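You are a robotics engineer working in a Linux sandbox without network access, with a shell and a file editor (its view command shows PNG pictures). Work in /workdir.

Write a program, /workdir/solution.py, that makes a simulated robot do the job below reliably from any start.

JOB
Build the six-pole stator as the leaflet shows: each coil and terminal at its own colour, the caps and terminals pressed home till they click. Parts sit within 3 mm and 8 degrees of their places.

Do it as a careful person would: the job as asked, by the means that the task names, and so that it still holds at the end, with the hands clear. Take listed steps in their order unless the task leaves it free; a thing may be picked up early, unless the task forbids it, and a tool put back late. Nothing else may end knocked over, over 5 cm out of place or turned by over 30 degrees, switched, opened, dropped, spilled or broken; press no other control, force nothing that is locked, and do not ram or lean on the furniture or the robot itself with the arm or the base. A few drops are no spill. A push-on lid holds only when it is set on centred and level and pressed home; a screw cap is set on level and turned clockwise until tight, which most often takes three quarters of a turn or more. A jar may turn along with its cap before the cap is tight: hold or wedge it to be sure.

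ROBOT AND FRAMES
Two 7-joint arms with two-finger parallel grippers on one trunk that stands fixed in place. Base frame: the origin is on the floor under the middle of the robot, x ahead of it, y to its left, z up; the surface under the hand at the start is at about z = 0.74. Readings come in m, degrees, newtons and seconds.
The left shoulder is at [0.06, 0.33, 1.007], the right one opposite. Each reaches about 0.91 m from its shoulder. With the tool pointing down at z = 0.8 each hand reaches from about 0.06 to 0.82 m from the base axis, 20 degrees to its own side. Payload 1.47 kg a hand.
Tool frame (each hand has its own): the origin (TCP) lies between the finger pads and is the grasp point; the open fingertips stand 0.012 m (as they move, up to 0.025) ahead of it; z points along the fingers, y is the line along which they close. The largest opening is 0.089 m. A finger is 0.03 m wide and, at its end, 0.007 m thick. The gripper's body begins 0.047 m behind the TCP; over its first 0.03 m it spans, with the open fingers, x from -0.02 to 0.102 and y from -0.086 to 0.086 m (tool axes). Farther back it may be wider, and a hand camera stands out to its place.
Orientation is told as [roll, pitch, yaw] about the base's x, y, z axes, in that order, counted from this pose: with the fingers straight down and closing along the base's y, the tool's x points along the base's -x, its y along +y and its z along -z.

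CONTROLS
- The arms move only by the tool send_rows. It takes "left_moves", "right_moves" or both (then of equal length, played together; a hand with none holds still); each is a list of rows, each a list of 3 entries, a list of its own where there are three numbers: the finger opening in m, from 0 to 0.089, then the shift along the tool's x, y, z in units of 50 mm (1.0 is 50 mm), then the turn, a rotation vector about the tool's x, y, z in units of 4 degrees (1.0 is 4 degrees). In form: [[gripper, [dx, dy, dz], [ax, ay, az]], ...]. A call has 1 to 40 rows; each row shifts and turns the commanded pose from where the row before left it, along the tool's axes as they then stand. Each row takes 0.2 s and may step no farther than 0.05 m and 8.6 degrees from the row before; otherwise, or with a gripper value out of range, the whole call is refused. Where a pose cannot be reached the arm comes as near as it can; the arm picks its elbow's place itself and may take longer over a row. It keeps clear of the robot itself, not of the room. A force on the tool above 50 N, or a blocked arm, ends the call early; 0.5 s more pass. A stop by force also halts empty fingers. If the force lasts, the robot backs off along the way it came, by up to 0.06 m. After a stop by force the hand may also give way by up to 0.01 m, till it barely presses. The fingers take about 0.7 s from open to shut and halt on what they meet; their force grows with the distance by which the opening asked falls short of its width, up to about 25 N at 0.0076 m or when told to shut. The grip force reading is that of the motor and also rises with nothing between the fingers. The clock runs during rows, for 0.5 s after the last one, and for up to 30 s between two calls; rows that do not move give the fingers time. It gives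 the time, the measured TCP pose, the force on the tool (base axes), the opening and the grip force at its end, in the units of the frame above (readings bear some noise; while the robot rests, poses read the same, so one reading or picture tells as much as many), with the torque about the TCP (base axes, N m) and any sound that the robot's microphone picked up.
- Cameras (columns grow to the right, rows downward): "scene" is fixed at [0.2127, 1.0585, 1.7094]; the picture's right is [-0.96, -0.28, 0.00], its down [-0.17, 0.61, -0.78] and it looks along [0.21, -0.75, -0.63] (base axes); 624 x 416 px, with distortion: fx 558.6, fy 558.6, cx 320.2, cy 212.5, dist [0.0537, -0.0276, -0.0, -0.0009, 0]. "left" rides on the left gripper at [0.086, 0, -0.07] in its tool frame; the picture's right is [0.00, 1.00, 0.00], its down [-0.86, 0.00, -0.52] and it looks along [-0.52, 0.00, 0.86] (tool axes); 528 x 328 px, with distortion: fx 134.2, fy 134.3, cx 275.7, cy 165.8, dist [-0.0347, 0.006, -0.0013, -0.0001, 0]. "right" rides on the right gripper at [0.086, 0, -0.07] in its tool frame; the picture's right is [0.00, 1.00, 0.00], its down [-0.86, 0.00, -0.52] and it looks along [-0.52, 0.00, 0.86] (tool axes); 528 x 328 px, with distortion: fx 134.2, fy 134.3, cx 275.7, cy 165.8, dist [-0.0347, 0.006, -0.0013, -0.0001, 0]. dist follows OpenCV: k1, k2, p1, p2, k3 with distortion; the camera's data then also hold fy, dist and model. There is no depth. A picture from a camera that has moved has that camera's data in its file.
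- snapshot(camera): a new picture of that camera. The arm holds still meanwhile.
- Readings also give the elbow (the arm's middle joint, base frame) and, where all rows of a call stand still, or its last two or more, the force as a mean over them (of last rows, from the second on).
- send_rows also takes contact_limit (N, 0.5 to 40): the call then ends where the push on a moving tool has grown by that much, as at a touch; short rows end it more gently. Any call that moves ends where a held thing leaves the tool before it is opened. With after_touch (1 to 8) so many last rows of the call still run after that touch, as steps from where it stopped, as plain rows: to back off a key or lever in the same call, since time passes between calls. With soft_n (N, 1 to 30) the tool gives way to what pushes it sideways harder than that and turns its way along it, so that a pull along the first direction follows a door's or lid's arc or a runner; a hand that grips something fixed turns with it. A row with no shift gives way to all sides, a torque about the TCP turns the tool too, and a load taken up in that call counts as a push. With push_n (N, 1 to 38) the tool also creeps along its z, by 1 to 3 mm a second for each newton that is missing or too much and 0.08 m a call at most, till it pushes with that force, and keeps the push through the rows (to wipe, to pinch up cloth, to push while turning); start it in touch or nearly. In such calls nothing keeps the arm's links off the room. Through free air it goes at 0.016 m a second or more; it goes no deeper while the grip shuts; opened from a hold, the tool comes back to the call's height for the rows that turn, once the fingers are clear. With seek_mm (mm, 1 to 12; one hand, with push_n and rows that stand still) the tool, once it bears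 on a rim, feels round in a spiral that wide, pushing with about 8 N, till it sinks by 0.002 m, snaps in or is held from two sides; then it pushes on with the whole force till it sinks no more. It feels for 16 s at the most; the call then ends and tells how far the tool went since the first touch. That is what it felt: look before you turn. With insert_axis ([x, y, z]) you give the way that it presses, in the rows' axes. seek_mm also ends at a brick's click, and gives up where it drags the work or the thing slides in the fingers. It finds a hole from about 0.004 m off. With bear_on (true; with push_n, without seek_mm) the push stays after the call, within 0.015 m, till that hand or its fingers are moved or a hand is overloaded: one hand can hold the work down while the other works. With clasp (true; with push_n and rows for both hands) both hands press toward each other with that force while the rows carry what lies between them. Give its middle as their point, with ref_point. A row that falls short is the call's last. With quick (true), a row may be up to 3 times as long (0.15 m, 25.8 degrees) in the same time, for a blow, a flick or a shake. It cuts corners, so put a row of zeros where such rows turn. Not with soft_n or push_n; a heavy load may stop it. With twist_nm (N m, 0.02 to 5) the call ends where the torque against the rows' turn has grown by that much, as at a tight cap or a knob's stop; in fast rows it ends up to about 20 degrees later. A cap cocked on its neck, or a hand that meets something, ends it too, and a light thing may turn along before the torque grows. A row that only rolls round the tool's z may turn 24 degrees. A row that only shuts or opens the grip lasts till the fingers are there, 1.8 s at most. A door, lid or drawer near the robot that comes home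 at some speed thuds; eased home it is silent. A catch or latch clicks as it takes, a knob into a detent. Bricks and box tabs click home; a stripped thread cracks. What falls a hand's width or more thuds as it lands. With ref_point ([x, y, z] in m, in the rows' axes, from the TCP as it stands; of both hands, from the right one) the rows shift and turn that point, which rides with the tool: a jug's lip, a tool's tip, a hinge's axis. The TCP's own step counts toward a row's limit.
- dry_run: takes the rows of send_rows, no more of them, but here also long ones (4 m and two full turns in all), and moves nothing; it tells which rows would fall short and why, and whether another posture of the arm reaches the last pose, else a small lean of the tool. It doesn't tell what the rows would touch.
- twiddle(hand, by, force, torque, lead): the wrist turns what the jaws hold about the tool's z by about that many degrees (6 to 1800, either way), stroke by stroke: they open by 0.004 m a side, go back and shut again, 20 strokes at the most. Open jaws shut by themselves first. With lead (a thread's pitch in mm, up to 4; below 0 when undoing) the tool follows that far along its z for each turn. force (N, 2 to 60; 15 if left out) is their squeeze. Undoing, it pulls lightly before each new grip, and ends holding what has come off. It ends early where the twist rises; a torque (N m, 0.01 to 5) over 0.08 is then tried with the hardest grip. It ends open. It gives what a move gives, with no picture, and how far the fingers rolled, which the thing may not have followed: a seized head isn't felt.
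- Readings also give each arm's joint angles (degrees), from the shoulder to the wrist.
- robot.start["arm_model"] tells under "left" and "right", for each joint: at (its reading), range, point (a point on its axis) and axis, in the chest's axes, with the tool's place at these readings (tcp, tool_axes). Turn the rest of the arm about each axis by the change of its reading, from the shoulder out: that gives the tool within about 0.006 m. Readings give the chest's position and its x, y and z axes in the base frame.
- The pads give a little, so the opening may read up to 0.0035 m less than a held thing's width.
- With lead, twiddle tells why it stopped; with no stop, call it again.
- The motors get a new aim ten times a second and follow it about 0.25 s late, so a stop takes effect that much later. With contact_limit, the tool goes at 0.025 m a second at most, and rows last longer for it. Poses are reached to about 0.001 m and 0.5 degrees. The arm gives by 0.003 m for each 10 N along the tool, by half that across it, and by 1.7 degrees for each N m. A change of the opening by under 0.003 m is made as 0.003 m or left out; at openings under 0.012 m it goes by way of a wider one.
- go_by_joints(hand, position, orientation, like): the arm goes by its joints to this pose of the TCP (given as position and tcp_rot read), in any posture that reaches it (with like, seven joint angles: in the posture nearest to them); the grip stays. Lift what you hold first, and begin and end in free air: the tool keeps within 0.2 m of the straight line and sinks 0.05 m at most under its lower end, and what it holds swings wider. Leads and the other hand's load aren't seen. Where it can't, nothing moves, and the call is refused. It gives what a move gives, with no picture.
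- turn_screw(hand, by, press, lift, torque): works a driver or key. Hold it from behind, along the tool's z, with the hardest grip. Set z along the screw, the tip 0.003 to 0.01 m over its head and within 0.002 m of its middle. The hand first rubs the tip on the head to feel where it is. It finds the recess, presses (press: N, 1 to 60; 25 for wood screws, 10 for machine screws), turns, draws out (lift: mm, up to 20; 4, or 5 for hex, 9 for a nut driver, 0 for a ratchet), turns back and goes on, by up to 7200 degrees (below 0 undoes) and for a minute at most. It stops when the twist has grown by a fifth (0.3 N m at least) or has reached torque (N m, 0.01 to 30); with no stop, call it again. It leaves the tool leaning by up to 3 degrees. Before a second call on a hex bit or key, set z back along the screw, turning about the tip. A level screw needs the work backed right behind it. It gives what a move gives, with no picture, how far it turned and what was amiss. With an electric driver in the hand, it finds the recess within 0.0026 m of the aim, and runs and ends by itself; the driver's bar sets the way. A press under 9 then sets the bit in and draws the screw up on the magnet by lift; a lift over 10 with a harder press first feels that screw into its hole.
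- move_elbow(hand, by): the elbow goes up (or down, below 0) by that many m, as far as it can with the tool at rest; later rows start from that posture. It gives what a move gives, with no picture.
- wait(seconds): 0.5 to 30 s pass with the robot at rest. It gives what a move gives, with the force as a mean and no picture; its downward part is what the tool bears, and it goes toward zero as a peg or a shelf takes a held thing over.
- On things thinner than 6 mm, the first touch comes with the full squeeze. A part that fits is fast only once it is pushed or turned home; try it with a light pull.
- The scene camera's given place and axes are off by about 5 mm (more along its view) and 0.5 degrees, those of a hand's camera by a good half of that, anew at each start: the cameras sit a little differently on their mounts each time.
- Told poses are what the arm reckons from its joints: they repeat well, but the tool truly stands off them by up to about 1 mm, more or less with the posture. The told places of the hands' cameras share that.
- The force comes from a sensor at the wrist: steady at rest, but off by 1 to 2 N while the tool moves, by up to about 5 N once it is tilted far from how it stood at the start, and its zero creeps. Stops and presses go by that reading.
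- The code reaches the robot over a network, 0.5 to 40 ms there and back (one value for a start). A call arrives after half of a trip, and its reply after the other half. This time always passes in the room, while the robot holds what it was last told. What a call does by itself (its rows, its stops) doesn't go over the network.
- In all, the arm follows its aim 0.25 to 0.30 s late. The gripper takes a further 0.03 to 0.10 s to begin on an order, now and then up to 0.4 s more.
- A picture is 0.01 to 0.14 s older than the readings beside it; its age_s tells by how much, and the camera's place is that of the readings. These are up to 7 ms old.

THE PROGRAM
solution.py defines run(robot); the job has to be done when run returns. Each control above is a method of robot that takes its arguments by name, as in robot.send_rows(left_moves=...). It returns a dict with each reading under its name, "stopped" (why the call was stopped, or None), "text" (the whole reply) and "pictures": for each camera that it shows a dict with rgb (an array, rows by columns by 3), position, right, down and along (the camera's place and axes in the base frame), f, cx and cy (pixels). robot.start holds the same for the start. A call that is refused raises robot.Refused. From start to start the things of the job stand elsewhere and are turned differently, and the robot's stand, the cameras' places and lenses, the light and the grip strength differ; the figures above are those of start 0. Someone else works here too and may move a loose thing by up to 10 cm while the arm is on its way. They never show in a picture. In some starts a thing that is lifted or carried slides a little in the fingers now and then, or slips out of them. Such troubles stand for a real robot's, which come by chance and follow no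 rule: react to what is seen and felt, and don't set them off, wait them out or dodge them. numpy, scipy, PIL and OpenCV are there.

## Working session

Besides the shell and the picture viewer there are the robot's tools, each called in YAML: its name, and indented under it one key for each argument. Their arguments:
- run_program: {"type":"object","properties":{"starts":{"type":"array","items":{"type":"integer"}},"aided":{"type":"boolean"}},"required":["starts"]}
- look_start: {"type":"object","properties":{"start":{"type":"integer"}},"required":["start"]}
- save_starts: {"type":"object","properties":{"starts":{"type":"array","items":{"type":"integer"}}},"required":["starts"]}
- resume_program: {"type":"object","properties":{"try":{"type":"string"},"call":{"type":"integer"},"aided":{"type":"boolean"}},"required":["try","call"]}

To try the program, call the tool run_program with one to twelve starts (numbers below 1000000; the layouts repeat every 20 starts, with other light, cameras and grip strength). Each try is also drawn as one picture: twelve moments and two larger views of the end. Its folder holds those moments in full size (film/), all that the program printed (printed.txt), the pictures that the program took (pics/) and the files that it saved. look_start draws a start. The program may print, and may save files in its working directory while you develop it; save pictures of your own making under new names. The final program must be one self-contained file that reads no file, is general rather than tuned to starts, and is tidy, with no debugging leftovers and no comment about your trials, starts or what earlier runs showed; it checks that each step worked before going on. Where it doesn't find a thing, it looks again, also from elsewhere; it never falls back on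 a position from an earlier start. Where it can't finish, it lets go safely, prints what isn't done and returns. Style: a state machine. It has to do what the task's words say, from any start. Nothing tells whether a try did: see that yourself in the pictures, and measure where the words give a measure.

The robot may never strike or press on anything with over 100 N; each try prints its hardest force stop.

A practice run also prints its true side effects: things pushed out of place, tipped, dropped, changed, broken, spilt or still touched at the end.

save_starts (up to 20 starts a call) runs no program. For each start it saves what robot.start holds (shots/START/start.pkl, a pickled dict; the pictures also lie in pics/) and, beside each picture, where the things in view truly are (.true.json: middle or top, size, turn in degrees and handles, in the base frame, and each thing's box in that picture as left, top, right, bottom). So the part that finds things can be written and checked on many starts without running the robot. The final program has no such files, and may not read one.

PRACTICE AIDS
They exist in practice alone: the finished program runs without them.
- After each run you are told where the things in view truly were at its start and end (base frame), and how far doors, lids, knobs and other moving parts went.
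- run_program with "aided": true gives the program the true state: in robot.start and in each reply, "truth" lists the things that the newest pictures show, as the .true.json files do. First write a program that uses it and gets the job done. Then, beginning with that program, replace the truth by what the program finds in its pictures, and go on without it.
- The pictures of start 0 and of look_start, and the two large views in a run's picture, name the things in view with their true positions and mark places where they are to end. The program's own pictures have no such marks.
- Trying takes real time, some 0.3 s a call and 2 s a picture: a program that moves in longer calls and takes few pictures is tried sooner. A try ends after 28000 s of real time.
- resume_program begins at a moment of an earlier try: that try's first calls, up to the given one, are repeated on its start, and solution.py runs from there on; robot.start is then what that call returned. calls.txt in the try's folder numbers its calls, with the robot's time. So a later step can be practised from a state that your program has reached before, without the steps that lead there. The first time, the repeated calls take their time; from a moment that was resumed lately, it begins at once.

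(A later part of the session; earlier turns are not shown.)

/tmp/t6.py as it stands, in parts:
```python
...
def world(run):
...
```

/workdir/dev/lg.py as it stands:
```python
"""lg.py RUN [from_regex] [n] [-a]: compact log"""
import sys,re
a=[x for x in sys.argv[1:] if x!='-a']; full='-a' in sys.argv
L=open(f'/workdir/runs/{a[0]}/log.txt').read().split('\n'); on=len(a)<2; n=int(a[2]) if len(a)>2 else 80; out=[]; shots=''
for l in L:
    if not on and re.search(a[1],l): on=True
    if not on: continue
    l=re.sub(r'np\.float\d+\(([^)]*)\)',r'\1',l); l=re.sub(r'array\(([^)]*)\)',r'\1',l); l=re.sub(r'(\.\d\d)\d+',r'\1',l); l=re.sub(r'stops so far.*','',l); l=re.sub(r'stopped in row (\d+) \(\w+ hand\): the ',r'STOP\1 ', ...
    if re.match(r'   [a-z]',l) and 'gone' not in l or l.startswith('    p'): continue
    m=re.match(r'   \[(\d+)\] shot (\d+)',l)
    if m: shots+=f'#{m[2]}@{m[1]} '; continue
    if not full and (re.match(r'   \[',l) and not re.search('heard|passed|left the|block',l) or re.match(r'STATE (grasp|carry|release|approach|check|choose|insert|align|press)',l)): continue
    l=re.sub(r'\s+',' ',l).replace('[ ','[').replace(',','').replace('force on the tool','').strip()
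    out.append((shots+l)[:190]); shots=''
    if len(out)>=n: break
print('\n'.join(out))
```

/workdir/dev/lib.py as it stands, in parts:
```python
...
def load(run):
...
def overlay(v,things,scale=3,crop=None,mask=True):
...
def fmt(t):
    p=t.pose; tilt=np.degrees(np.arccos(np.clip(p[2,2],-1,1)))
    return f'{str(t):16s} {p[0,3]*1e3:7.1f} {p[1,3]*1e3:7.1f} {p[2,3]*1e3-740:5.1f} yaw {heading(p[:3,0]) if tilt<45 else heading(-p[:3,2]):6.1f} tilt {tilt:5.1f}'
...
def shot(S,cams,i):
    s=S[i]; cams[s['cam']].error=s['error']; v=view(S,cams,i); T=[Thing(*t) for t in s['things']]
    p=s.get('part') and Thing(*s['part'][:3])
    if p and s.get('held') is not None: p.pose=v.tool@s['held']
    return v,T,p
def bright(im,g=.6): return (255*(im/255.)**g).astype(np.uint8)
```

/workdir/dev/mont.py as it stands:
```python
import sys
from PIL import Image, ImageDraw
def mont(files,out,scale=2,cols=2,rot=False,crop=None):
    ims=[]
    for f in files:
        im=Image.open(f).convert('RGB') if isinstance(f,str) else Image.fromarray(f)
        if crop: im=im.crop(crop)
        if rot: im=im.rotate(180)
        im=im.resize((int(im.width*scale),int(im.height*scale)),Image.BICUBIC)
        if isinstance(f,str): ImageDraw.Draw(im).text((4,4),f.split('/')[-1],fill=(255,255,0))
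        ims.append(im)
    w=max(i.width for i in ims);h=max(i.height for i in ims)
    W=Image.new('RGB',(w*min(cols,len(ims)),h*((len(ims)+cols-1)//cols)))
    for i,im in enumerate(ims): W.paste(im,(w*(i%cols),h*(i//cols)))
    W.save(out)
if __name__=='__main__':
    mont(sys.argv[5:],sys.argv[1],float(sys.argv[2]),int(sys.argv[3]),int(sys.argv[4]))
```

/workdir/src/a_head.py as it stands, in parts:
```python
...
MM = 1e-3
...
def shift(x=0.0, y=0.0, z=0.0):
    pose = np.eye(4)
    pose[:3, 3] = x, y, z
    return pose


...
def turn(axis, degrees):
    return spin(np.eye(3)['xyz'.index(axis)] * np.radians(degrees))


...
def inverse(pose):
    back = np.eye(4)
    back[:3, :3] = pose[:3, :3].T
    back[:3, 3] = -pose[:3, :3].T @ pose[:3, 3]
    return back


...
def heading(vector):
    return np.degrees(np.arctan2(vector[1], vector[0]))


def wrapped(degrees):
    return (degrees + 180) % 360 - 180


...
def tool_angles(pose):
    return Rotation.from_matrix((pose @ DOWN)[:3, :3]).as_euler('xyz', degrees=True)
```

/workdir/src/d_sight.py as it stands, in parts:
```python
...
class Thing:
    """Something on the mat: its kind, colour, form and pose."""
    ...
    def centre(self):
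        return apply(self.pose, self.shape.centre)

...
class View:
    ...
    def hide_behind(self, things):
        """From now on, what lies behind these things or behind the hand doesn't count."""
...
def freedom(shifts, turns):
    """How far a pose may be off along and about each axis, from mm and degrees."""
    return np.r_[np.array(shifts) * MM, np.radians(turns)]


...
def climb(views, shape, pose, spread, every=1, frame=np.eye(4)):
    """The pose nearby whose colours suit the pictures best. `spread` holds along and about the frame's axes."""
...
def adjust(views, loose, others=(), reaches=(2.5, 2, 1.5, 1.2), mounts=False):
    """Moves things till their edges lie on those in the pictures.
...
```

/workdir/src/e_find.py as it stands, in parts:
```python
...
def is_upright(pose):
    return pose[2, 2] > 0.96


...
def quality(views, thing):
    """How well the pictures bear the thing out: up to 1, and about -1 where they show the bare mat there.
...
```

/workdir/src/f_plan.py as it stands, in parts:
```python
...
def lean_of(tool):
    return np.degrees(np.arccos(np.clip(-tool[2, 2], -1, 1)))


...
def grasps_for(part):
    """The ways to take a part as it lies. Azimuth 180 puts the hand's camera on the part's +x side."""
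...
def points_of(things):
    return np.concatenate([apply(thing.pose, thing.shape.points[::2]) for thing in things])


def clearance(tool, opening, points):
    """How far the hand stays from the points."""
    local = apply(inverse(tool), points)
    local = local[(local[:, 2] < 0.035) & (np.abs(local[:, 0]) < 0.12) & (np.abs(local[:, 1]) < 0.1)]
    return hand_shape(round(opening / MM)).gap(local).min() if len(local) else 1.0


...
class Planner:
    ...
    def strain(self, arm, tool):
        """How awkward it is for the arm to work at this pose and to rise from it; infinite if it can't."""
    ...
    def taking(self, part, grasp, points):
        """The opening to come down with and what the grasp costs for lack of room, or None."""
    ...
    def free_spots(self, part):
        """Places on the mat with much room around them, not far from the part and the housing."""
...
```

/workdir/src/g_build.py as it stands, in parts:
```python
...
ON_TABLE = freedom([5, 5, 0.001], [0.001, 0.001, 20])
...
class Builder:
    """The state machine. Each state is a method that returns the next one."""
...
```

```bash
cd /workdir; cat > /tmp/t30.py <<'E'
exec(open('/workdir/dev/lib.py').read())
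S,cams=load('016_start71')
ims=[]
for i in (34,35,36,37):
    v,T,p=shot(S,cams,i)
    tr=[t for t in S[i]['truth'] if 'green' in t['name'] and 'coil' in t['name']]
    print(i,[(t['name'],t['centre'],t['yaw']) for t in tr],fmt(p))
    ims.append(bright(overlay(v,[],5,(p.centre,40),False)))
    ims.append(bright(overlay(v,[p],5,(p.centre,40),False)))
cv2.imwrite('/tmp/a.png',np.vstack([np.hstack(ims[::2]),np.hstack(ims[1::2])])[...,::-1])
E
python3 /tmp/t30.py
```

```text
34 [('green-topped pole coil', [0.541, 0.322, 0.774], -124.0), ('green-topped pole coil', [0.612, 0.046, 0.78], -30.0)] green coil         541.2   324.6  -0.0 yaw -123.3 tilt   0.0
35 [('green-topped pole coil', [0.541, 0.322, 0.774], -124.0), ('green-topped pole coil', [0.612, 0.046, 0.78], -30.0)] green coil         541.2   324.6  -0.0 yaw -123.3 tilt   0.0
36 [('green-topped pole coil', [0.541, 0.322, 0.774], -124.0), ('green-topped pole coil', [0.612, 0.046, 0.78], -30.0)] green coil         541.3   324.4  -0.0 yaw   55.9 tilt   0.0
37 [('green-topped pole coil', [0.541, 0.322, 0.774], -124.0), ('green-topped pole coil', [0.612, 0.046, 0.78], -30.0)] green coil         541.3   324.4  -0.0 yaw   55.9 tilt   0.0
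```

View /tmp/a.png

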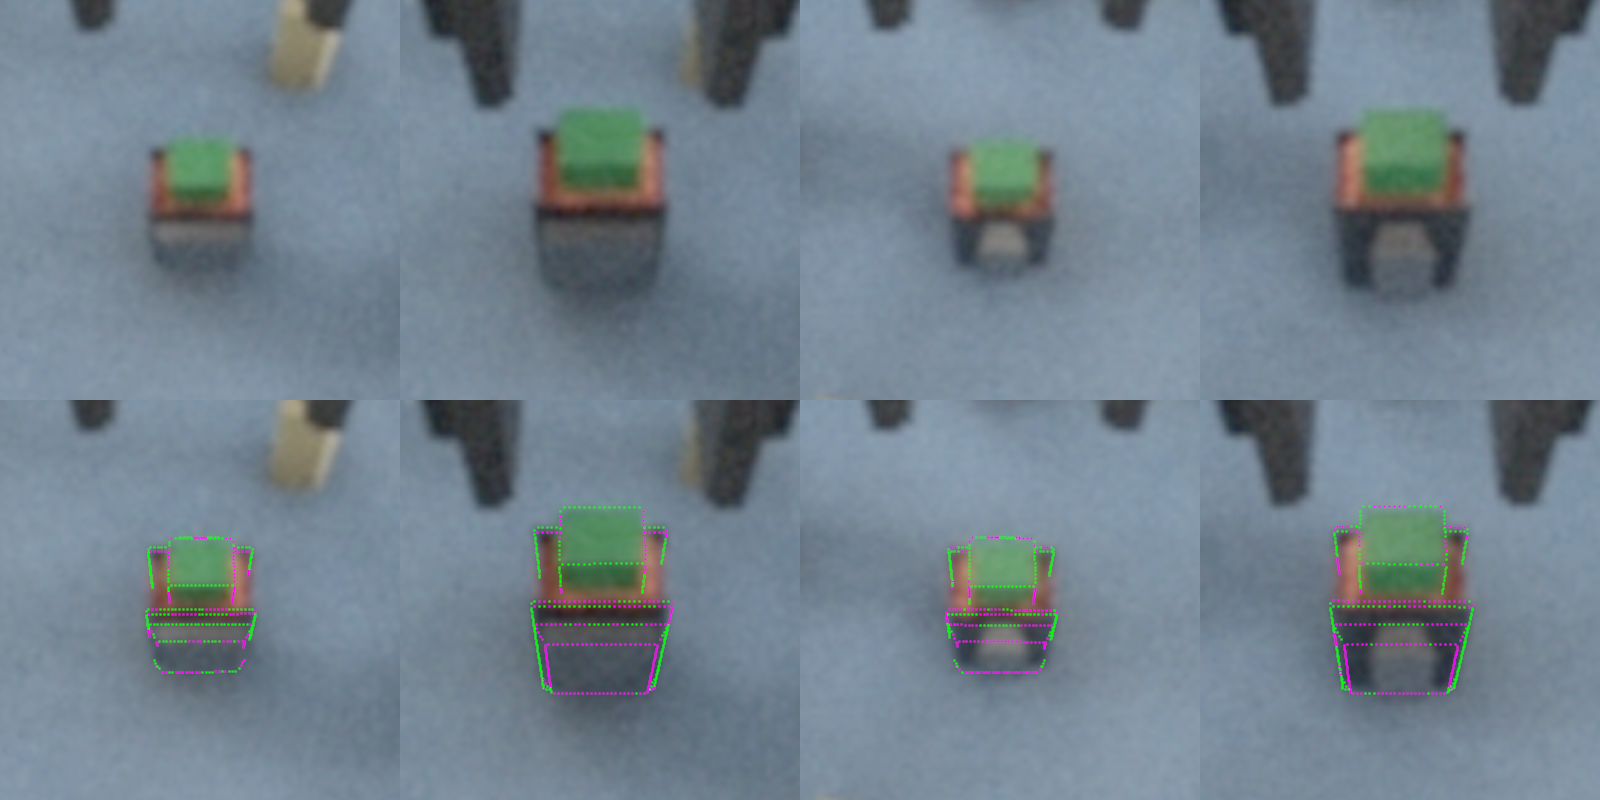

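```bash
cd /workdir; ls runs | tr '\n' ' '; cat > /tmp/t31.py <<'E'
exec(open('/workdir/dev/lib.py').read())
import sys
out=[]
for run in sys.argv[1:]:
    S,cams=load(run); L=[]
    for i in range(len(S)-1):
        if S[i]['tag']=='approach' and S[i+1]['tag']=='approach' and S[i]['part'][0]=='coil' and (S[i-1]['tag']!='approach') and S[i]['truth']:
            v0,T,p=shot(S,cams,i); v1,_,_=shot(S,cams,i+1)
            if not is_upright(p.pose): continue
            tr=[t for t in S[i]['truth'] if 'coil' in t['name'] and np.hypot(*(np.array(t['centre'][:2])-p.centre[:2]))<0.01]
            if not tr: continue
            others=[t for t in T if np.linalg.norm(t.centre-p.centre)>1e-4]
            ok=abs(wrapped(heading(p.pose[:3,0])-tr[0]['yaw']))<90
            views=[v0,v1]
            for v in views: v.hide_behind(others)
            c=p.centre; start=p.pose; res=[]
            for a in (0,180) if ok else (180,0):
                pose=shift(*c)@turn('z',a)@shift(*-c)@start
                p.pose=climb(views,p.shape,pose,np.minimum(ON_TABLE,freedom([4,4,2],[5,5,12])),every=max(1,len(p.shape.points)//600))
                sh=adjust(views,[(p,shift(*c),ON_TABLE)],others)[0]
                res.append((sh,quality(views,p)[0],p.pose))
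            side=(inverse(res[0][2])@v1.pose)[0,3]>0
            L.append(f"{'D' if side else 'S'}{'' if ok else '!'} {res[0][0]-res[1][0]:+.2f} {res[0][1]-res[1][1]:+.2f}")
    print(run,' | '.join(L),flush=True)
E
python3 /tmp/t31.py $(ls runs | grep -E '^01[3-6]')
```

```text
002_start1 003_start1 004_start1 005_start1 006_start1 007_start1 008_start1 009_start1 010_start1 011_start21 012_start20 012_start27 012_start31 012_start35 012_start36 012_start42 013_start20 013_start27 013_start31 013_start42 014_start20 014_start42 015_start43 015_start44 015_start45 015_start46 015_start48 015_start49 016_start64 016_start67 016_start68 016_start70 016_start71 016_start79 mock 013_start20 
013_start27 
013_start31 
013_start42 Traceback (most recent call last):
  File "/tmp/t31.py", line 7, in <module>
    if S[i]['tag']=='approach' and S[i+1]['tag']=='approach' and S[i]['part'][0]=='coil' and (S[i-1]['tag']!='approach') and S[i]['truth']:
                                                                 ~~~~^^^^^^^^
KeyError: 'part'
```

```bash
cd /workdir; for r in $(ls runs | grep -E '^01[3-6]'); do echo -n "$r "; sed -n '1,/^missing/p' runs/$r/log.txt | grep refined | python3 -c "
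import sys,re
L=[eval(l.split('refined')[1]) for l in sys.stdin]
L=[l for l in L if len(l)>1]
print(' '.join(('c' if len(l)==2 else 'w')+'%+.2f'%(l[0][0]-max(x[0] for x in l[1:])) for l in L[4:]))"; done
```

```text
013_start20 
013_start27 
013_start31 
013_start42 
014_start20 
014_start42 
015_start43 
015_start44 
015_start45 
015_start46 
015_start48 
015_start49 
016_start64 c+0.22 c+0.24 c-0.14 c+0.20 c+0.24 c+0.20 w+0.30 w+0.09 w+0.35 w-0.01 w+0.31 w+0.21 c+0.29 c+0.27
016_start67 c-0.10 c+0.28 c+0.20 c-0.16 c+0.22 c-0.15 w+0.02 w+0.00 w-0.01 w+0.23 w-0.34 w-0.37 c+0.24 c+0.27 c+0.35
016_start68 c-0.08 c+0.09 c+0.24 c+0.24 c+0.00 c+0.27 w+0.41 w-0.35 w+0.15 w+0.36 w+0.31 w-0.16 c+0.26 c+0.32
016_start70 c-0.04 c+0.25 c-0.13 c+0.19 c+0.25 c-0.14 w+0.00 w+0.39 w+0.34 w+0.41 w+0.26 w+0.35 c+0.24 c+0.21 c+0.26
016_start71 c+0.14 c-0.07 c-0.09 c+0.14 c+0.02 c+0.21 w+0.11 w+0.37 w+0.00 w-0.15 w+0.00 w+0.07 c+0.26 c+0.27 c+0.28
016_start79 c-0.09 c+0.14 c+0.26 c+0.35 c+0.23 c-0.11 w+0.01 w+0.19 w+0.10 w+0.00 w+0.00 w+0.01 c+0.26 c+0.37 c+0.24sed: can't read runs/013_start20/log.txt: No such file or directory
sed: can't read runs/013_start27/log.txt: No such file or directory
sed: can't read runs/013_start31/log.txt: No such file or directory
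sed: can't read runs/013_start42/log.txt: No such file or directory
```

```bash
cd /workdir; python3 /tmp/t31.py $(ls runs | grep -E '^01[56]')
```

```text
015_start43 D +0.14 +0.08 | D +0.16 +0.06 | D +0.16 +0.10 | D +0.16 +0.09 | D +0.20 +0.07 | D +0.17 +0.09
015_start44 D +0.12 +0.11 | D +0.12 +0.11 | D +0.14 +0.12 | S +0.07 -0.06 | D +0.17 +0.11 | D +0.12 +0.12
015_start45 D +0.14 +0.08 | D +0.14 +0.08 | D +0.15 +0.10 | D +0.10 +0.09 | D +0.18 +0.08 | D +0.05 +0.11 | S +0.06 -0.10 | S! +0.06 -0.05
015_start46 D +0.17 +0.08 | D +0.13 +0.10 | D +0.28 +0.11 | D +0.16 +0.09 | D +0.17 +0.10 | D +0.20 +0.10
015_start48 D +0.14 +0.06 | D +0.14 +0.07 | D +0.15 +0.10 | D +0.16 +0.10 | D +0.15 +0.10 | S +0.18 -0.07
015_start49 D +0.14 +0.08 | D +0.15 +0.08 | D +0.17 +0.09 | S +0.13 -0.06 | D +0.17 +0.09 | D +0.15 +0.10 | D +0.11 +0.11
016_start64 D +0.12 +0.12 | D +0.14 +0.10 | D +0.18 +0.10 | S +0.13 -0.02 | D +0.16 +0.10 | D +0.15 +0.08 | D +0.14 +0.10
016_start67 D +0.09 +0.06 | D +0.15 +0.07 | D +0.17 +0.06 | D +0.12 +0.08 | D +0.12 +0.08 | D +0.17 +0.08 | D +0.15 +0.09 | S +0.18 -0.08
016_start68 D +0.12 +0.08 | D +0.13 +0.08 | D +0.08 +0.10 | D +0.11 +0.12 | D +0.15 +0.09 | D +0.57 +0.14
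016_start70 D +0.14 +0.09 | D +0.29 +0.09 | D +0.20 +0.09 | S +0.21 -0.04 | D +0.19 +0.08 | D +0.15 +0.09
016_start71 D +0.08 +0.11 | D +0.09 +0.06 | D +0.08 +0.10 | S +0.07 -0.10
016_start79 D +0.17 +0.11 | D +0.19 +0.08 | D +0.15 +0.09 | D +0.16 +0.12 | D +0.17 +0.11
```

```bash
cd /workdir; python3 dev/lg.py 016_start64 'found red coil +523' 400 | grep -v '^guess' | cut -c1-150 | head -50;  python3 dev/lg.py 016_start79 'thud' 400 | grep -v '^guess' | cut -c1-150 | head -24
```

```text
found red coil 523.0 260.0 17.0 yaw 114.2 tilt 90.0 0.65
refined [(1.39 0.73)]
missing [] [300. -568. 976. 608.] [([1.8 3.9 -2.9] [-0.1 1.8 0.5]) ([0.5 1.6 1. ] [1.5 -2.2 4.5])]
plan red coil 351.6 376.0 -0.0 yaw -67.1 tilt 0.0 left Step(kind='coil' colour='red' angle=30) cost 0.0 pick [0. -0. 112.9] goal [561.6 44.5 746. ] [0
#53@215 #54@217 refined [(1.37 0.75) (1.14 0.61)]
seen red coil 351.7 376.1 0.0 yaw -67.5 tilt 0.0 0.75 (0.62 1814.39) [0.2 0.3]
#55@222 held 0.80 (0.60 1418.97) ([-1.4 0.3 -1. ] [-0.6 -0.4 -0.5])
#56@227 base [0.4 -1.5 0.1] housing 521.0 19.4 0.1 yaw -0.0 tilt 0.0
peck (0.0 0.0) [-0.9 -0.3 34.1]
peck (-1.1 0.0) [-1. -0.1 0.4]
#57@240 base [0.3 -1.3 -0.1] housing 521.0 19.6 -0.1 yaw 0.0 tilt 0.0
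check 0.47 (0.60 750.58) [0.1 0.1 1.6] [-0.3 0.3 -0.6]
STATE note_seated ('red coil' 30)
NONE ['red coil 523.3 259.8 16.5 yaw 114.6 tilt 89.7']
STATE search None
#58@242 #59@245 #60@247 #61@250 guess red coil 522.5 260.0 17.0 yaw 114.6 tilt 90.0 0.62
found red coil 522.5 260.0 17.0 yaw 114.6 tilt 90.0 0.62
refined [(1.32 0.69)]
missing [] [300. -568. 976. 608.] [([1.8 3.9 -2.9] [-0.1 1.8 0.5]) ([0.5 1.6 1. ] [1.5 -2.2 4.5])]
NONE ['red coil 522.9 259.9 16.1 yaw 115.0 tilt 90.0']
STATE search None
#62@252 #63@254 #64@256 #65@259 guess red coil 521.1 260.4 17.0 yaw 116.6 tilt 90.0 0.63
found red coil 521.1 260.4 17.0 yaw 116.6 tilt 90.0 0.63
refined [(1.36 0.71)]
missing [] [300. -568. 976. 608.] [([1.8 3.9 -2.9] [-0.1 1.8 0.5]) ([0.5 1.6 1. ] [1.5 -2.2 4.5])]
NONE ['red coil 522.9 259.9 15.8 yaw 115.0 tilt 89.6']
STATE search None
#66@262 #67@265 #68@268 #69@271 guess red coil 522.3 259.6 17.0 yaw 116.4 tilt 90.0 0.64
found red coil 522.3 259.6 17.0 yaw 116.4 tilt 90.0 0.64
refined [(1.34 0.69)]
missing [] [300. -568. 976. 608.] [([1.8 3.9 -2.9] [-0.1 1.8 0.5]) ([0.5 1.6 1. ] [1.5 -2.2 4.5])]
NONE ['red coil 522.8 260.1 16.5 yaw 115.0 tilt 90.1']
STATE search None
#70@274 #71@277 #72@279 #73@282 guess red coil 522.5 260.0 17.0 yaw 114.6 tilt 90.0 0.58
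found red coil 522.5 260.0 17.0 yaw 114.6 tilt 90.0 0.58
refined [(1.3 0.71)]
missing [] [300. -568. 976. 608.] [([1.8 3.9 -2.9] [-0.1 1.8 0.5]) ([0.5 1.6 1. ] [1.5 -2.2 4.5])]
NONE ['red coil 522.9 259.9 16.8 yaw 114.9 tilt 90.3']
STATE search None
#74@284 #75@287 #76@289 #77@292 guess red coil 520.5 259.4 17.0 yaw 117.4 tilt 90.0 0.60
found red coil 520.5 259.4 17.0 yaw 117.4 tilt 90.0 0.60
refined [(1.34 0.7)]
missing [] [300. -568. 976. 608.] [([1.8 3.9 -2.9] [-0.1 1.8 0.5]) ([0.5 1.6 1. ] [1.5 -2.2 4.5])]
NONE ['red coil 522.9 259.8 16.6 yaw 115.0 tilt 90.3']
STATE search None
#78@295 #79@298 #80@300 #81@304 guess red coil 521.4 259.7 17.0 yaw 117.0 tilt 90.0 0.66
found red coil 521.4 259.7 17.0 yaw 117.0 tilt 90.0 0.66
refined [(1.35 0.68)]
missing [] [300. -568. 976. 608.] [([1.8 3.9 -2.9] [-0.1 1.8 0.5]) ([0.5 1.6 1. ] [1.5 -2.2 4.5])]
NONE ['red coil 523.1 259.9 15.9 yaw 114.7 tilt 89.9']
[116] send l t257 n28 [616. 161.7 929.4] [-0.4 -0.1 -104.4] F [0.2 -0.4 -0.2] w 0.0 STOP11 held thing left the tool; heard: thud
STATE dropped ('green coil' 330)
STATE search ('green coil' 330)
#32@120 #33@122 #34@125 #35@127 guess green coil 605.6 177.9 17.0 yaw 0.6 tilt 90.0 0.62
found green coil 605.6 177.9 17.0 yaw 0.6 tilt 90.0 0.62
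refined [(1.34 0.7)]
missing [] [300. -520. 976. 656.] [([0.6 2.5 2.9] [0.9 0.6 0.5]) ([0.5 1.2 0.9] [1.2 3.5 1.1])]
plan green coil 349.8 218.0 -0.0 yaw -44.6 tilt 0.0 left Step(kind='coil' colour='green' angle=330) cost 0.0 pick [0. -0. 135.4] goal [561.1 46.6 746.
#36@130 #37@132 refined [(1.31 0.77) (1.04 0.62)]
seen green coil 350.3 217.8 0.0 yaw -44.5 tilt 0.0 0.77 (0.53 1953.17) [0.6 0.1]
#38@137 held 0.82 (0.48 1552.32) ([-1.2 0.4 -0. ] [-0.8 -0.1 0.4])
[138] send l t300 n4 [350.7 218. 841.5] [-0.3 0.1 135.5] F [0.3 -0.1 -0.1] w 0.0 STOP4 held thing left the tool;
STATE dropped ('green coil' 330)
STATE search ('green coil' 330)
#39@142 #40@145 #41@148 #42@150 guess green coil 350.9 217.8 0.0 yaw -36.5 tilt 0.0 0.45
found green coil 350.9 217.8 0.0 yaw -36.5 tilt 0.0 0.45
refined [(1.24 0.73) (1.0 0.56)]
missing [] [300. -520. 976. 656.] [([0.6 2.5 2.9] [0.9 0.6 0.5]) ([0.5 1.2 0.9] [1.2 3.5 1.1])]
plan green coil 350.9 218.8 -0.0 yaw -45.2 tilt 0.0 left Step(kind='coil' colour='green' angle=330) cost 0.0 pick [-0. -0. 134.8] goal [561.1 46.6 746
#43@153 #44@155 refined [(1.32 0.81) (1.04 0.64)]
seen green coil 350.9 218.9 -0.0 yaw -44.6 tilt 0.0 0.81 (0.51 1950.90) [0.1 0.6]
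#45@159 held 0.82 (0.46 1565.90) ([-1.3 0.3 -0.4] [-0.3 0.2 0.5])
#46@163 base [0.3 -0.3 -0.1] housing 520.5 69.9 -0.1 yaw -0.1 tilt 0.0
peck (0.0 0.0) [-1.3 0.2 0.5]
```

```bash
cd /workdir; cat > /tmp/t32.py <<'E'
exec(open('/workdir/dev/lib.py').read())
def builder(run,i):
    S,cams=load(run); st=pickle.load(open(f'/workdir/runs/{run}/start.pkl','rb')); w=pickle.load(open(f'/workdir/runs/{run}/world.pkl','rb'))
    b=Builder(type('R',(),dict(start=st))); b.mat=w['mat']; b.things=[Thing(*t) for t in S[i]['things']]; b.arm=b.arms[S[i]['cam']=='right']
    return b,S,cams
if __name__=='__main__':
    b,S,cams=builder('016_start64',55); P=b.planner
    p=[t for t in b.things if t.kind=='coil' and not is_upright(t.pose)][0]; print(fmt(p),p.pose.round(2))
    pts=points_of(b.others(p))
    for g in grasps_for(p):
        t=p.pose@g.tool
        if lean_of(t)<66: print(tool_angles(t).round(),round(lean_of(g.tool)),round(g.width*1e3),round(g.cost,1),'own',round(clearance(g.tool,g.width+2*MM,p.shape.points)*1e3,1),P.taking(p,g,pts),[round(P.strain(a,t),1) for a in b.arms])
    print(np.array(P.free_spots(p)).T)
    v,T,_=shot(S,cams,58)
    cv2.imwrite('/tmp/a.png',np.hstack([bright(overlay(shot(S,cams,i)[0],[p]*(i%2),5,(p.centre,40),False)) for i in (58,59,60,61)])[...,::-1])
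E
python3 /tmp/t32.py
```

```text
red coil           523.3   259.8  16.5 yaw  114.6 tilt  89.7 [[ 0.91 -0.03  0.42  0.52]
 [ 0.42 -0.01 -0.91  0.26]
 [ 0.03  1.    0.    0.76]
 [ 0.    0.    0.    1.  ]]
[  0. -60. 115.] 30 37 1.5 own 0.8 None [np.float64(0.0), np.float64(1.4)]
[  0. -60. 115.] 30 37 1.8 own 0.8 None [np.float64(0.2), np.float64(1.3)]
[  0. -60. 115.] 30 37 1.8 own 0.8 None [np.float64(0.0), np.float64(1.4)]
[  0. -45. 115.] 45 37 2.2 own 0.8 None [np.float64(0.0), np.float64(1.4)]
[  0. -45. 115.] 45 37 2.5 own 0.8 None [np.float64(0.0), np.float64(1.3)]
[  0. -45. 115.] 45 37 2.5 own 0.8 None [np.float64(0.0), np.float64(1.5)]
[  0. -30. 115.] 60 37 3.0 own 0.8 None [np.float64(0.0), np.float64(1.4)]
[  0. -30. 115.] 60 37 3.3 own 0.8 None [np.float64(0.0), np.float64(1.3)]
[  0. -30. 115.] 60 37 3.3 own 0.8 None [np.float64(0.0), np.float64(1.5)]
[  0.   0. 115.] 90 37 4.5 own 0.8 None [np.float64(0.0), inf]
[  0.   0. 115.] 90 37 4.8 own 0.8 None [np.float64(0.0), inf]
[  0.   0. 115.] 90 37 4.8 own 0.8 (np.float64(0.05140524194844431), np.float64(0.9236356041473938)) [np.float64(0.0), inf]
[ -0.  60. -65.] 30 37 1.5 own 0.8 None [np.float64(0.0), np.float64(1.4)]
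[ -0.  60. -65.] 30 37 1.8 own 0.8 None [np.float64(0.0), np.float64(1.4)]
[ -0.  60. -65.] 30 37 1.8 own 0.8 None [np.float64(0.1), np.float64(1.3)]
[ -0.  45. -65.] 45 37 2.2 own 0.8 None [np.float64(0.0), np.float64(1.4)]
[ -0.  45. -65.] 45 37 2.5 own 0.8 None [np.float64(0.0), np.float64(1.5)]
[ -0.  45. -65.] 45 37 2.5 own 0.8 None [np.float64(0.0), np.float64(1.3)]
[ -0.  30. -65.] 60 37 3.0 own 0.8 None [np.float64(0.0), np.float64(1.4)]
[ -0.  30. -65.] 60 37 3.3 own 0.8 None [np.float64(0.0), np.float64(1.5)]
[ -0.  30. -65.] 60 37 3.3 own 0.8 None [np.float64(0.0), np.float64(1.3)]
[ -0.  -0. -65.] 90 37 4.5 own 0.8 None [np.float64(0.0), inf]
[ -0.  -0. -65.] 90 37 4.8 own 0.8 (np.float64(0.051405241948444313), np.float64(0.9236356041473833)) [np.float64(0.0), inf]
[ -0.  -0. -65.] 90 37 4.8 own 0.8 None [np.float64(0.0), inf]
[[ 0.37  0.45  0.53  0.47  0.37  0.37  0.63  0.55]
 [ 0.12  0.3   0.18  0.46  0.24 -0.04  0.14  0.3 ]]
```

View /tmp/a.png

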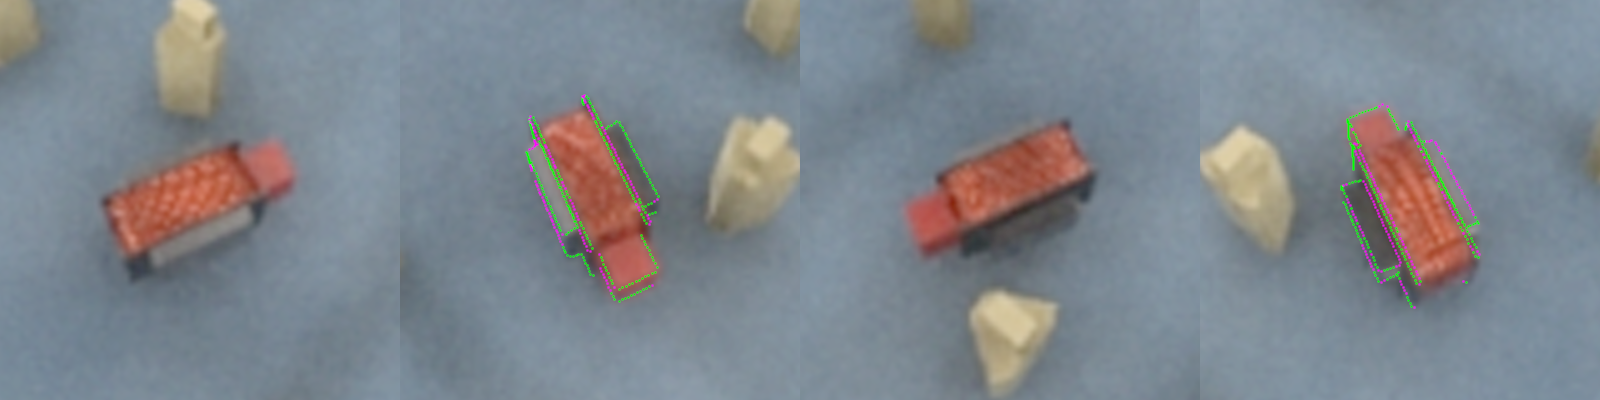

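```bash
cd /workdir; for r in $(ls runs | grep -E '^01[2-6]'); do f=runs/$r/log.txt; [ -f $f ] || f=runs/$r/printed.txt; n=$(grep -c 'STATE grasp' $f); echo "$r grasps $n drops $(grep -c 'STATE dropped' $f)"; grep -B4 'STATE dropped' $f | grep -E '^\s+\[[0-9]+\] (send|go_b)|STATE dropped' | sed -E 's/stops so far.*//; s/\s+/ /g; s/\[[-0-9., ]+\] F.* w / w /; s/stopped in row//; s/\(.* hand\): the//' | cut -c1-110 | tail -12; done
```

```text
012_start20 grasps 0 drops 0
012_start27 grasps 0 drops 0
012_start31 grasps 0 drops 0
012_start35 grasps 0 drops 0
012_start36 grasps 0 drops 0
012_start42 grasps 0 drops 0
013_start20 grasps 0 drops 0
013_start27 grasps 0 drops 0
013_start31 grasps 0 drops 0
013_start42 grasps 0 drops 0
014_start20 grasps 4 drops 0
014_start42 grasps 9 drops 0
015_start43 grasps 20 drops 0
015_start44 grasps 16 drops 0
015_start45 grasps 23 drops 0
015_start46 grasps 16 drops 0
015_start48 grasps 29 drops 2
 [264] send r t464 n4 [467.8 132. 842.3]  w 0.0  4  held thing left the tool;
STATE dropped ('wedge', 120)
 [826] send r t1586 n4 [ 258.9 -272.9 787.4]  w 0.0  4  held thing left the tool;
STATE dropped ('red terminal', 210)
015_start49 grasps 22 drops 0
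016_start64 grasps 7 drops 2
 [174] send l t336 n4 [513.1 275.4 842. ]  w 0.0  4  held thing left the tool; 
STATE dropped ('red coil', 30)
 [200] send l t379 n4 [512.5 274.4 841.3]  w 20.0 
 [201] send l t381 n16 [519.9 245.5 927.4]  w 0.0  5  held thing left the tool; heard: thud
STATE dropped ('red coil', 30)
016_start67 grasps 30 drops 4
 [125] send l t265 n4 [473.2 204.4 841.3]  w 0.0  4  held thing left the tool; 
STATE dropped ('green coil', 150)
 [147] send l t303 n4 [471.5 205.5 841.2]  w 0.0  4  held thing left the tool; 
STATE dropped ('green coil', 150)
 [411] send r t729 n4 [ 441.8 -232.5 786.5]  w 21.7 
 [412] send r t731 n16 [ 444.3 -145.5 872.5]  w 0.0  8  held thing left the tool; heard: thud 
STATE dropped ('ring', 0)
 [440] send r t784 n4 [ 446. -181.3 786. ]  w 21.3 
 [441] send r t785 n16 [ 447. -123.7 871.7]  w 0.0  7  held thing left the tool; heard: thud 
STATE dropped ('ring', 0)
016_start68 grasps 19 drops 0
016_start70 grasps 23 drops 0
016_start71 grasps 3 drops 0
016_start79 grasps 5 drops 2
 [115] send l t254 n4 [642.2 218.3 841.6]  w 20.0 
 [116] send l t257 n28 [616. 161.7 929.4]  w 0.0  11  held thing left the tool; heard: thud
STATE dropped ('green coil', 330)
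 [138] send l t300 n4 [350.7 218. 841.5]  w 0.0  4  held thing left the tool; 
STATE dropped ('green coil', 330)
```

```bash
cd /workdir; grep -n 'passed 50\|above 50\|50 N' runs/016_start67/log.txt | cut -c1-220 | head -3; python3 dev/lg.py 016_start67 '\[441\]' 400 | grep -v '^guess\|^refined\|^peck' | cut -c1-200 | head -48
```

```text
840:   [393] send l t694 n3 [445.8 -78.4 839.4] [-0.2, 0.5, -61.1] F [-0.1, -0.3, 0.2] w 14.7 stopped in row 1 (left hand): the force on the tool passed i stops so far: 1, the hardest at 50 N
841:   [394] send l t696 n7 [445.6 -79.4 894.8] [0.1, 0.0, -61.1] F [-0.4, -0.5, 0.4] w 11.5  stops so far: 1, the hardest at 50 N
843:   [395] send l t698 n3 [445.6 -79.4 894.8] [0.1, 0.0, -61.1] F [-0.2, -0.4, 0.2] w 60.5  stops so far: 1, the hardest at 50 N
[441] send r t785 n16 [447. -123.7 871.7] [0.4 0.1 145.6] F [0.6 0.5 0.2] w 0.0 STOP7 held thing left the tool; heard: thud
STATE dropped ('ring' 0)
STATE search ('ring' 0)
#105@445 #106@448 #107@451 #108@454 guess ring 417.4 -190.6 0.0 yaw -0.8 tilt 0.0 0.74
found ring 417.4 -190.6 0.0 yaw -0.8 tilt 0.0 0.74
missing [] [196. -624. 888. 560.] [([-0.8 3.3 -8.1] [-0.5 -0.2 -2.6]) ([-2.4 1.8 6.6] [-1.4 -0.3 -2.4])]
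plan ring 417.8 -190.7 0.0 yaw 1.3 tilt 0.0 right Step(kind='ring' colour='' angle=0) cost 0.0 pick [-0. 0. -144.7] goal [420.4 -30.6 815. ] [-0. -0. -146.1]
#109@458 #110@460 refined [(1.37 0.58)]
seen ring 420.8 -192.5 0.0 yaw 0.5 tilt 0.0 0.57 (0.79 7546.58) [3.4 0.8]
#111@465 held 0.51 (0.70 6408.40) ([-0.4 -0.  -0.4] [1.  -1.9 0.5])
#112@470 tight 0.80 ([0.6 -0.8 -1.2] [0.2 -0.1 -2.6])
base [0.3 -0.2 -0. ] housing 420.7 -30.8 -0.0 yaw 0.0 tilt 0.0
STATE put_back ('ring' 0)
STATE set_down ('ring' None)
plan ring 422.2 -193.7 0.5 yaw -0.1 tilt 1.9 right None cost 0.9 pick [0.1 -1.9 -172.1] goal [308.9 180. 740. ] [0. 0. -172.]
#113@551 #114@553 refined [(1.3 0.52)]
seen ring 426.0 -194.9 1.3 yaw -0.5 tilt 4.8 0.52 (0.77 7622.16) [4.1 5.2]
plan ring 426.0 -194.9 1.3 yaw -0.5 tilt 4.8 right None cost 0.4 pick [4.3 -2.1 -146.6] goal [310.4 185.6 740. ] [0. -0. -176.]
#115@557 #116@559 refined [(1.48 0.68)]
seen ring 423.5 -194.8 1.0 yaw -3.8 tilt 1.4 0.67 (0.80 7270.25) [2.6 4.9]
#117@564 held 0.90 (0.74 6296.15) ([-1.1 -0.5 1. ] [1.4 -0.2 -0.3])
STATE set_down ('ring' None)
plan ring 310.6 185.5 0.0 yaw -30.0 tilt 0.0 left Step(kind='ring' colour='' angle=0) cost 0.7 pick [0. -0. 4.] goal [420.4 -30.6 815. ] [0. 0. 33.9]
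#118@579 #119@581 refined [(1.77 0.95)]
seen ring 309.2 184.1 -0.0 yaw -30.6 tilt 0.0 0.95 (0.82 6425.03) [2. 0.6]
#120@586 held 0.95 (0.87 5203.44) ([0.2 0.  -1.4] [-0.3 0.2 -2. ])
#121@591 tight 0.92 ([0.3 -0.  -1.8] [-0.1 0.2 -2.1])
base [-2.5 -0.4 0.2] housing 417.9 -31.0 0.2 yaw -0.3 tilt 0.0
#122@599 base [-2.3 -0.5 -0. ] housing 418.2 -31.1 -0.0 yaw -0.3 tilt 0.0
check 0.93 (0.76 3427.64) [-0.6 0.2 0.3] [-0. 0.1 -0.2]
STATE note_seated ('ring' 0)
plan cap 567.8 -259.2 0.0 yaw -1.5 tilt 0.0 right Step(kind='cap' colour='' angle=0) cost 1.1 pick [-0. -0. 88.5] goal [496.4 -30.7 824. ] [-0. -0. 179.9]
#123@605 #124@607 refined [(1.77 0.8)]
seen cap 568.3 -258.7 0.0 yaw -4.4 tilt 0.0 0.79 (0.97 307.78) [0.6 2.9]
#125@613 held 0.55 (-0.09 265.66) ([-1.2 0.3 -0. ] [-0.  0.1 0. ])
#126@619 base [-0.1 0. 0.2] housing 420.3 -30.6 0.2 yaw 0.0 tilt 0.0
#127@630 base [0.1 -0.2 0.1] housing 420.5 -30.8 0.1 yaw -0.1 tilt 0.0
check 0.72 (0.87 175.71) [-0.1 -0.3 1.3] [-0.1 -0.1 0.1]
press 12 [0.1 0.2 0.2] 0
[636] send r t1092 n10 [496.4 -30.6 863. ] [-0.4 0.8 -180.0] F [-1.8 -1.9 23.2] w 0.0 heard: snap
press 22 [-0.1 0.3 -0.9] 1
STATE note_seated ('cap' 0)
plan cap 532.1 -279.7 0.0 yaw 3.0 tilt 0.0 right Step(kind='cap' colour='' angle=112) cost 0.6 pick [-0. -0. 93.] goal [392. 39.9 824. ] [0. -0. 111.9]
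#128@642 #129@644 refined [(1.67 0.7)]
seen cap 532.5 -279.3 0.0 yaw -1.9 tilt 0.0 0.70 (0.96 307.81) [0.6 4.9]
#130@650 held 0.62 (-0.14 253.44) ([-1.5 -0.3 0.2] [0. 0. -0.])
#131@655 base [-0. -0.2 -0.4] housing 420.4 -30.8 -0.4 yaw -0.1 tilt 0.0
#132@663 base [0. 0.2 -0.1] housing 420.4 -30.4 -0.1 yaw -0.1 tilt 0.0
```

```bash
cd /workdir; python3 dev/lg.py 016_start70 'plan red terminal' 400 | grep -v '^guess\|^refined\|^peck\|^press\|base\|^check' | cut -c1-200 | head -48
```

```text
plan red terminal 375.3 -168.8 7.0 yaw 46.3 tilt 90.0 right None cost 4.8 pick [-0. -0. 46.3] goal [491.5 -106. 747. ] [0. -0. 180.]
#102@502 #103@504 refined [(1.28 0.68) (0.97 0.53)]
seen red terminal 375.0 -168.3 7.0 yaw 48.6 tilt 90.0 0.67 (0.60 396.99) [0.5 2.2]
#104@510 held 0.64 (0.36 264.27) ([-0.6 0.2 -0.6] [0.  0.1 -0.8])
STATE set_down ('red terminal' None)
plan red terminal 491.3 -106.1 7.0 yaw -180.0 tilt 90.0 right Step(kind='terminal' colour='red' angle=210) cost 7.5 pick [-0. 45. -0.] goal [473.8 42.9 817.7] [0. -44.9 30. ]
REFUSED go_by_joints it found no way there; nothing moved
plan red terminal 491.3 -106.1 7.0 yaw -180.0 tilt 90.0 right Step(kind='terminal' colour='red' angle=210) cost 9.5 pick [-0. 45. -0.] goal [473.8 42.9 817.7] [0. -44.9 30. ]
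REFUSED go_by_joints it found no way there; nothing moved
plan red terminal 491.3 -106.1 7.0 yaw -180.0 tilt 90.0 right Step(kind='terminal' colour='red' angle=210) cost 11.5 pick [-0. 45. -0.] goal [473.8 42.9 817.7] [0. -44.9 30. ]
REFUSED go_by_joints it found no way there; nothing moved
plan red terminal 491.3 -106.1 7.0 yaw -180.0 tilt 90.0 right None cost 4.4 pick [0. -30. 180.] goal [494. -115.2 747. ] [0. -30. -150.]
#105@530 #106@532 refined [(1.08 0.62) (0.92 0.57)]
seen red terminal 492.7 -105.0 7.0 yaw 178.9 tilt 90.0 0.61 (0.46 404.33) [1.7 1.1]
#107@538 held 0.77 (0.32 238.56) ([-1.9 0.2 1.1] [-0.1 0.2 -0.2])
STATE set_down ('red terminal' None)
plan red terminal 494.4 -115.0 7.0 yaw -150.0 tilt 90.0 left Step(kind='terminal' colour='red' angle=210) cost 8.7 pick [-0. 45. 30.] goal [473.8 42.9 817.7] [0. -44.9 30. ]
REFUSED go_by_joints it found no way there; nothing moved
plan red terminal 494.4 -115.0 7.0 yaw -150.0 tilt 90.0 left Step(kind='terminal' colour='red' angle=210) cost 10.0 pick [-0. 45. 30.] goal [473.8 42.9 817.7] [0. -44.9 30. ]
REFUSED go_by_joints it found no way there; nothing moved
plan red terminal 494.4 -115.0 7.0 yaw -150.0 tilt 90.0 left None cost 4.5 pick [0. -30. -150.] goal [526. -115.2 747. ] [0. -30. -30.]
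#108@559 #109@561 refined [(1.17 0.68) (0.91 0.51)]
seen red terminal 496.0 -115.6 7.0 yaw -148.8 tilt 90.0 0.68 (0.48 451.87) [1.7 1.2]
#110@567 held 0.82 (0.48 278.04) ([-1.4 -0.5 0.4] [0.2 0.1 0.4])
STATE set_down ('red terminal' None)
plan red terminal 525.2 -114.6 7.0 yaw -30.0 tilt 90.0 left Step(kind='terminal' colour='red' angle=210) cost 5.1 pick [0. 60. 150.] goal [473.8 42.9 817.7] [-0. -29.9 15. ]
#111@578 #112@580 refined [(1.45 0.72) (1.08 0.56)]
seen red terminal 524.3 -113.8 7.0 yaw -27.9 tilt 90.0 0.72 (0.72 439.25) [1.3 2.1]
#113@586 held 0.53 (0.71 329.10) ([-0.3 -1.7 -1. ] [-0.5 -0.1 0.3])
[605] send l t1063 n10 [474.3 41.9 877.1] [-0.3 -0.5 30.3] F [-0.3 1.3 21.2] w 0.0 heard: snap
STATE note_seated ('red terminal' 210)
plan green terminal 370.6 -35.2 7.0 yaw -9.2 tilt 90.0 left Step(kind='terminal' colour='green' angle=180) cost 5.8 pick [-0. 60. 170.8] goal [466.7 69.3 817.7] [-0.1 -29.9 0. ]
#116@611 #117@613 refined [(1.46 0.71) (1.15 0.6)]
seen green terminal 370.4 -35.6 7.0 yaw -9.8 tilt 90.0 0.70 (0.76 438.49) [0.5 0.5]
#118@618 held 0.62 (0.72 330.90) ([-0.5 -0.1 0.3] [-0.7 -0.  0.4])
[636] send l t1121 n10 [466.3 69.6 877.3] [-0.7 -0.6 0.0] F [-0.6 1.3 21.5] w 0.0 heard: snap
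STATE note_seated ('green terminal' 180)
plan yellow terminal 395.1 -307.1 7.0 yaw -66.5 tilt 90.0 left Step(kind='terminal' colour='yellow' angle=150) cost 7.7 pick [0. 60. 113.5] goal [473.8 95.8 817.7] [-0.1 -30. -59.9]
#121@642 #122@644 refined [(1.59 0.77) (1.19 0.57)]
seen yellow terminal 395.8 -307.7 7.0 yaw -62.9 tilt 90.0 0.76 (0.81 435.30) [0.9 3.6]
#123@649 held 0.67 (0.75 334.71) ([-0.5 -1.1 -0.5] [0.  -0.1 -0. ])
REFUSED go_by_joints it found no way there; nothing moved
[672] send l t1188 n10 [473.6 97.4 877.2] [0.4 -1.1 -59.8] F [-0.6 0.1 20.1] w 0.0 heard: snap
STATE note_seated ('yellow terminal' 150)
STATE inspect ('yellow terminal' 150)
#126@676 #127@679 inspect Step(kind='cap' colour='' angle=0) (0.91 302.42)
inspect Step(kind='cap' colour='' angle=-112) (0.76 241.79)
inspect Step(kind='cap' colour='' angle=112) (0.78 240.43)
```

```bash
cd /workdir; python3 dev/lg.py 016_start70 'plan red terminal +491' 14 -a | cut -c1-220;  python3 dev/lg.py 016_start70 'plan red terminal +494.4' 8 -a | cut -c1-220; echo; python3 dev/lg.py 016_start67 '\[385\]' 24 -a | cut -c1-220; grep -n '\[393\]' runs/016_start67/log.txt
```

```text
plan red terminal 491.3 -106.1 7.0 yaw -180.0 tilt 90.0 right Step(kind='terminal' colour='red' angle=210) cost 7.5 pick [-0. 45. -0.] goal [473.8 42.9 817.7] [0. -44.9 30. ]
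STATE approach ('red terminal' 210)
[519] send r t903 n27 [543.5 -107.4 890.4] [19.7 36.9 55.0] F [1.5 0.9 -0.2] w 27.6 right hand out of reach approached as far as the arm can: row 21 (row 21: the arm is stretched; short by 0
[520] send r t904 n3 [541.4 -108.9 902. ] [19.8 37.0 55.1] F [1.2 1.3 0.1] w 27.6 right hand out of reach approached as far as the arm can: row 1 (row 1: the arm is stretched; short by 0.01 
REFUSED go_by_joints it found no way there; nothing moved
STATE choose ('red terminal' 210)
plan red terminal 491.3 -106.1 7.0 yaw -180.0 tilt 90.0 right Step(kind='terminal' colour='red' angle=210) cost 9.5 pick [-0. 45. -0.] goal [473.8 42.9 817.7] [0. -44.9 30. ]
STATE approach ('red terminal' 210)
[522] send r t905 n13 [540.3 -109.1 901.4] [18.7 37.9 51.0] F [1.4 1.3 -0.3] w 27.6 right hand out of reach approached as far as the arm can: row 2 (row 2: the arm is stretched; short by 0.0
[523] send r t906 n3 [538.4 -110.6 909.6] [18.8 38.0 51.0] F [0.8 0.5 -0.2] w 27.6 right hand out of reach approached as far as the arm can: row 1 (row 1: the arm is stretched; short by 0.01
REFUSED go_by_joints it found no way there; nothing moved
STATE choose ('red terminal' 210)
plan red terminal 491.3 -106.1 7.0 yaw -180.0 tilt 90.0 right Step(kind='terminal' colour='red' angle=210) cost 11.5 pick [-0. 45. -0.] goal [473.8 42.9 817.7] [0. -44.9 30. ]
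STATE approach ('red terminal' 210)
plan red terminal 494.4 -115.0 7.0 yaw -150.0 tilt 90.0 left Step(kind='terminal' colour='red' angle=210) cost 8.7 pick [-0. 45. 30.] goal [473.8 42.9 817.7] [0. -44.9 30. ]
STATE approach ('red terminal' 210)
[549] send l t956 n25 [454.3 177.3 947. ] [2.0 26.5 36.9] F [0.9 -0.4 -0.6] w 27.9 left hand out of reach approached as far as the arm can: row 15 (row 15: the arm would meet the robot's bod
[550] send l t957 n1 [454.3 177.4 947.4] [1.9 26.5 36.9] F [0.8 -0.6 -0.7] w 27.9
REFUSED go_by_joints it found no way there; nothing moved
STATE choose ('red terminal' 210)
plan red terminal 494.4 -115.0 7.0 yaw -150.0 tilt 90.0 left Step(kind='terminal' colour='red' angle=210) cost 10.0 pick [-0. 45. 30.] goal [473.8 42.9 817.7] [0. -44.9 30. ]
STATE approach ('red terminal' 210)

[385] send l t684 n6 [445.9 -78.6 901.8] [-0.1 0.0 -60.9] F [0.0 -0.2 0.2] w 8.0
[386] send l t685 n2 [447.6 -79.3 902.8] [0.0 0.4 -60.5] F [-0.3 0.0 0.2] w 8.0
STATE align ('wedge' 300)
#91@387 base [-2.2 -0.4 0.2] housing 418.2 -30.9 0.2 yaw -0.3 tilt 0.0
STATE insert ('wedge' 300)
[388] send l t686 n3 [446.1 -81. 902.6] [0.0 0.4 -60.5] F [-0.1 -0.2 0.1] w 8.0
[389] send l t687 n2 [446. -81. 903.6] [0.0 0.4 -61.0] F [-0.2 0.0 0.2] w 8.0
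[390] send l t689 n8 [446.4 -80.7 879. ] [0.0 0.4 -61.0] F [-0.3 -0.2 0.2] w 8.0
[391] send l t690 n2 [445.6 -78.6 879.4] [0.0 0.3 -61.0] F [0.1 -1.0 1.1] w 8.0
[392] send l t693 n14 [445.6 -78.1 836.7] [0.0 0.4 -61.0] F [0.9 -0.1 -0.2] w 8.0
peck (0.0 0.0) [0.4 0.5 8.9]
STATE release ('wedge' 300)
[393] send l t694 n3 [445.8 -78.4 839.4] [-0.2 0.5 -61.1] F [-0.1 -0.3 0.2] w 14.7 STOP1  passed i
[394] send l t696 n7 [445.6 -79.4 894.8] [0.1 0.0 -61.1] F [-0.4 -0.5 0.4] w 11.5
STATE check ('wedge' 300)
[395] send l t698 n3 [445.6 -79.4 894.8] [0.1 0.0 -61.1] F [-0.2 -0.4 0.2] w 60.5
#92@396 base [-2.1 -0.2 0. ] housing 418.3 -30.8 0.0 yaw -0.3 tilt 0.0
check 0.82 (0.78 211.09) [-0.2 0.1 -2.2] [-0.3 -0.6 -1.1]
STATE note_seated ('wedge' 300)
STATE choose ('wedge' 300)
[397] send l t703 n25 [321.5 559.6 1042.3] [0.0 0.1 44.8] F [-0.6 0.1 0.0] w 60.5
[398] send l t704 n2 [320.1 560. 1040.3] [-0.1 -0.1 45.1] F [-0.2 -0.2 0.5] w 60.5
plan ring 417.0 -276.2 0.0 yaw 4.1 tilt 0.0 right Step(kind='ring' colour='' angle=0) cost 0.7 pick [0. 0. -29.9] goal [420.4 -30.6 815. ] [0. 0. -34.1]
STATE approach ('ring' 0)
840:   [393] send l t694 n3 [445.8 -78.4 839.4] [-0.2, 0.5, -61.1] F [-0.1, -0.3, 0.2] w 14.7 stopped in row 1 (left hand): the force on the tool passed i stops so far: 1, the hardest at 50 N
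```

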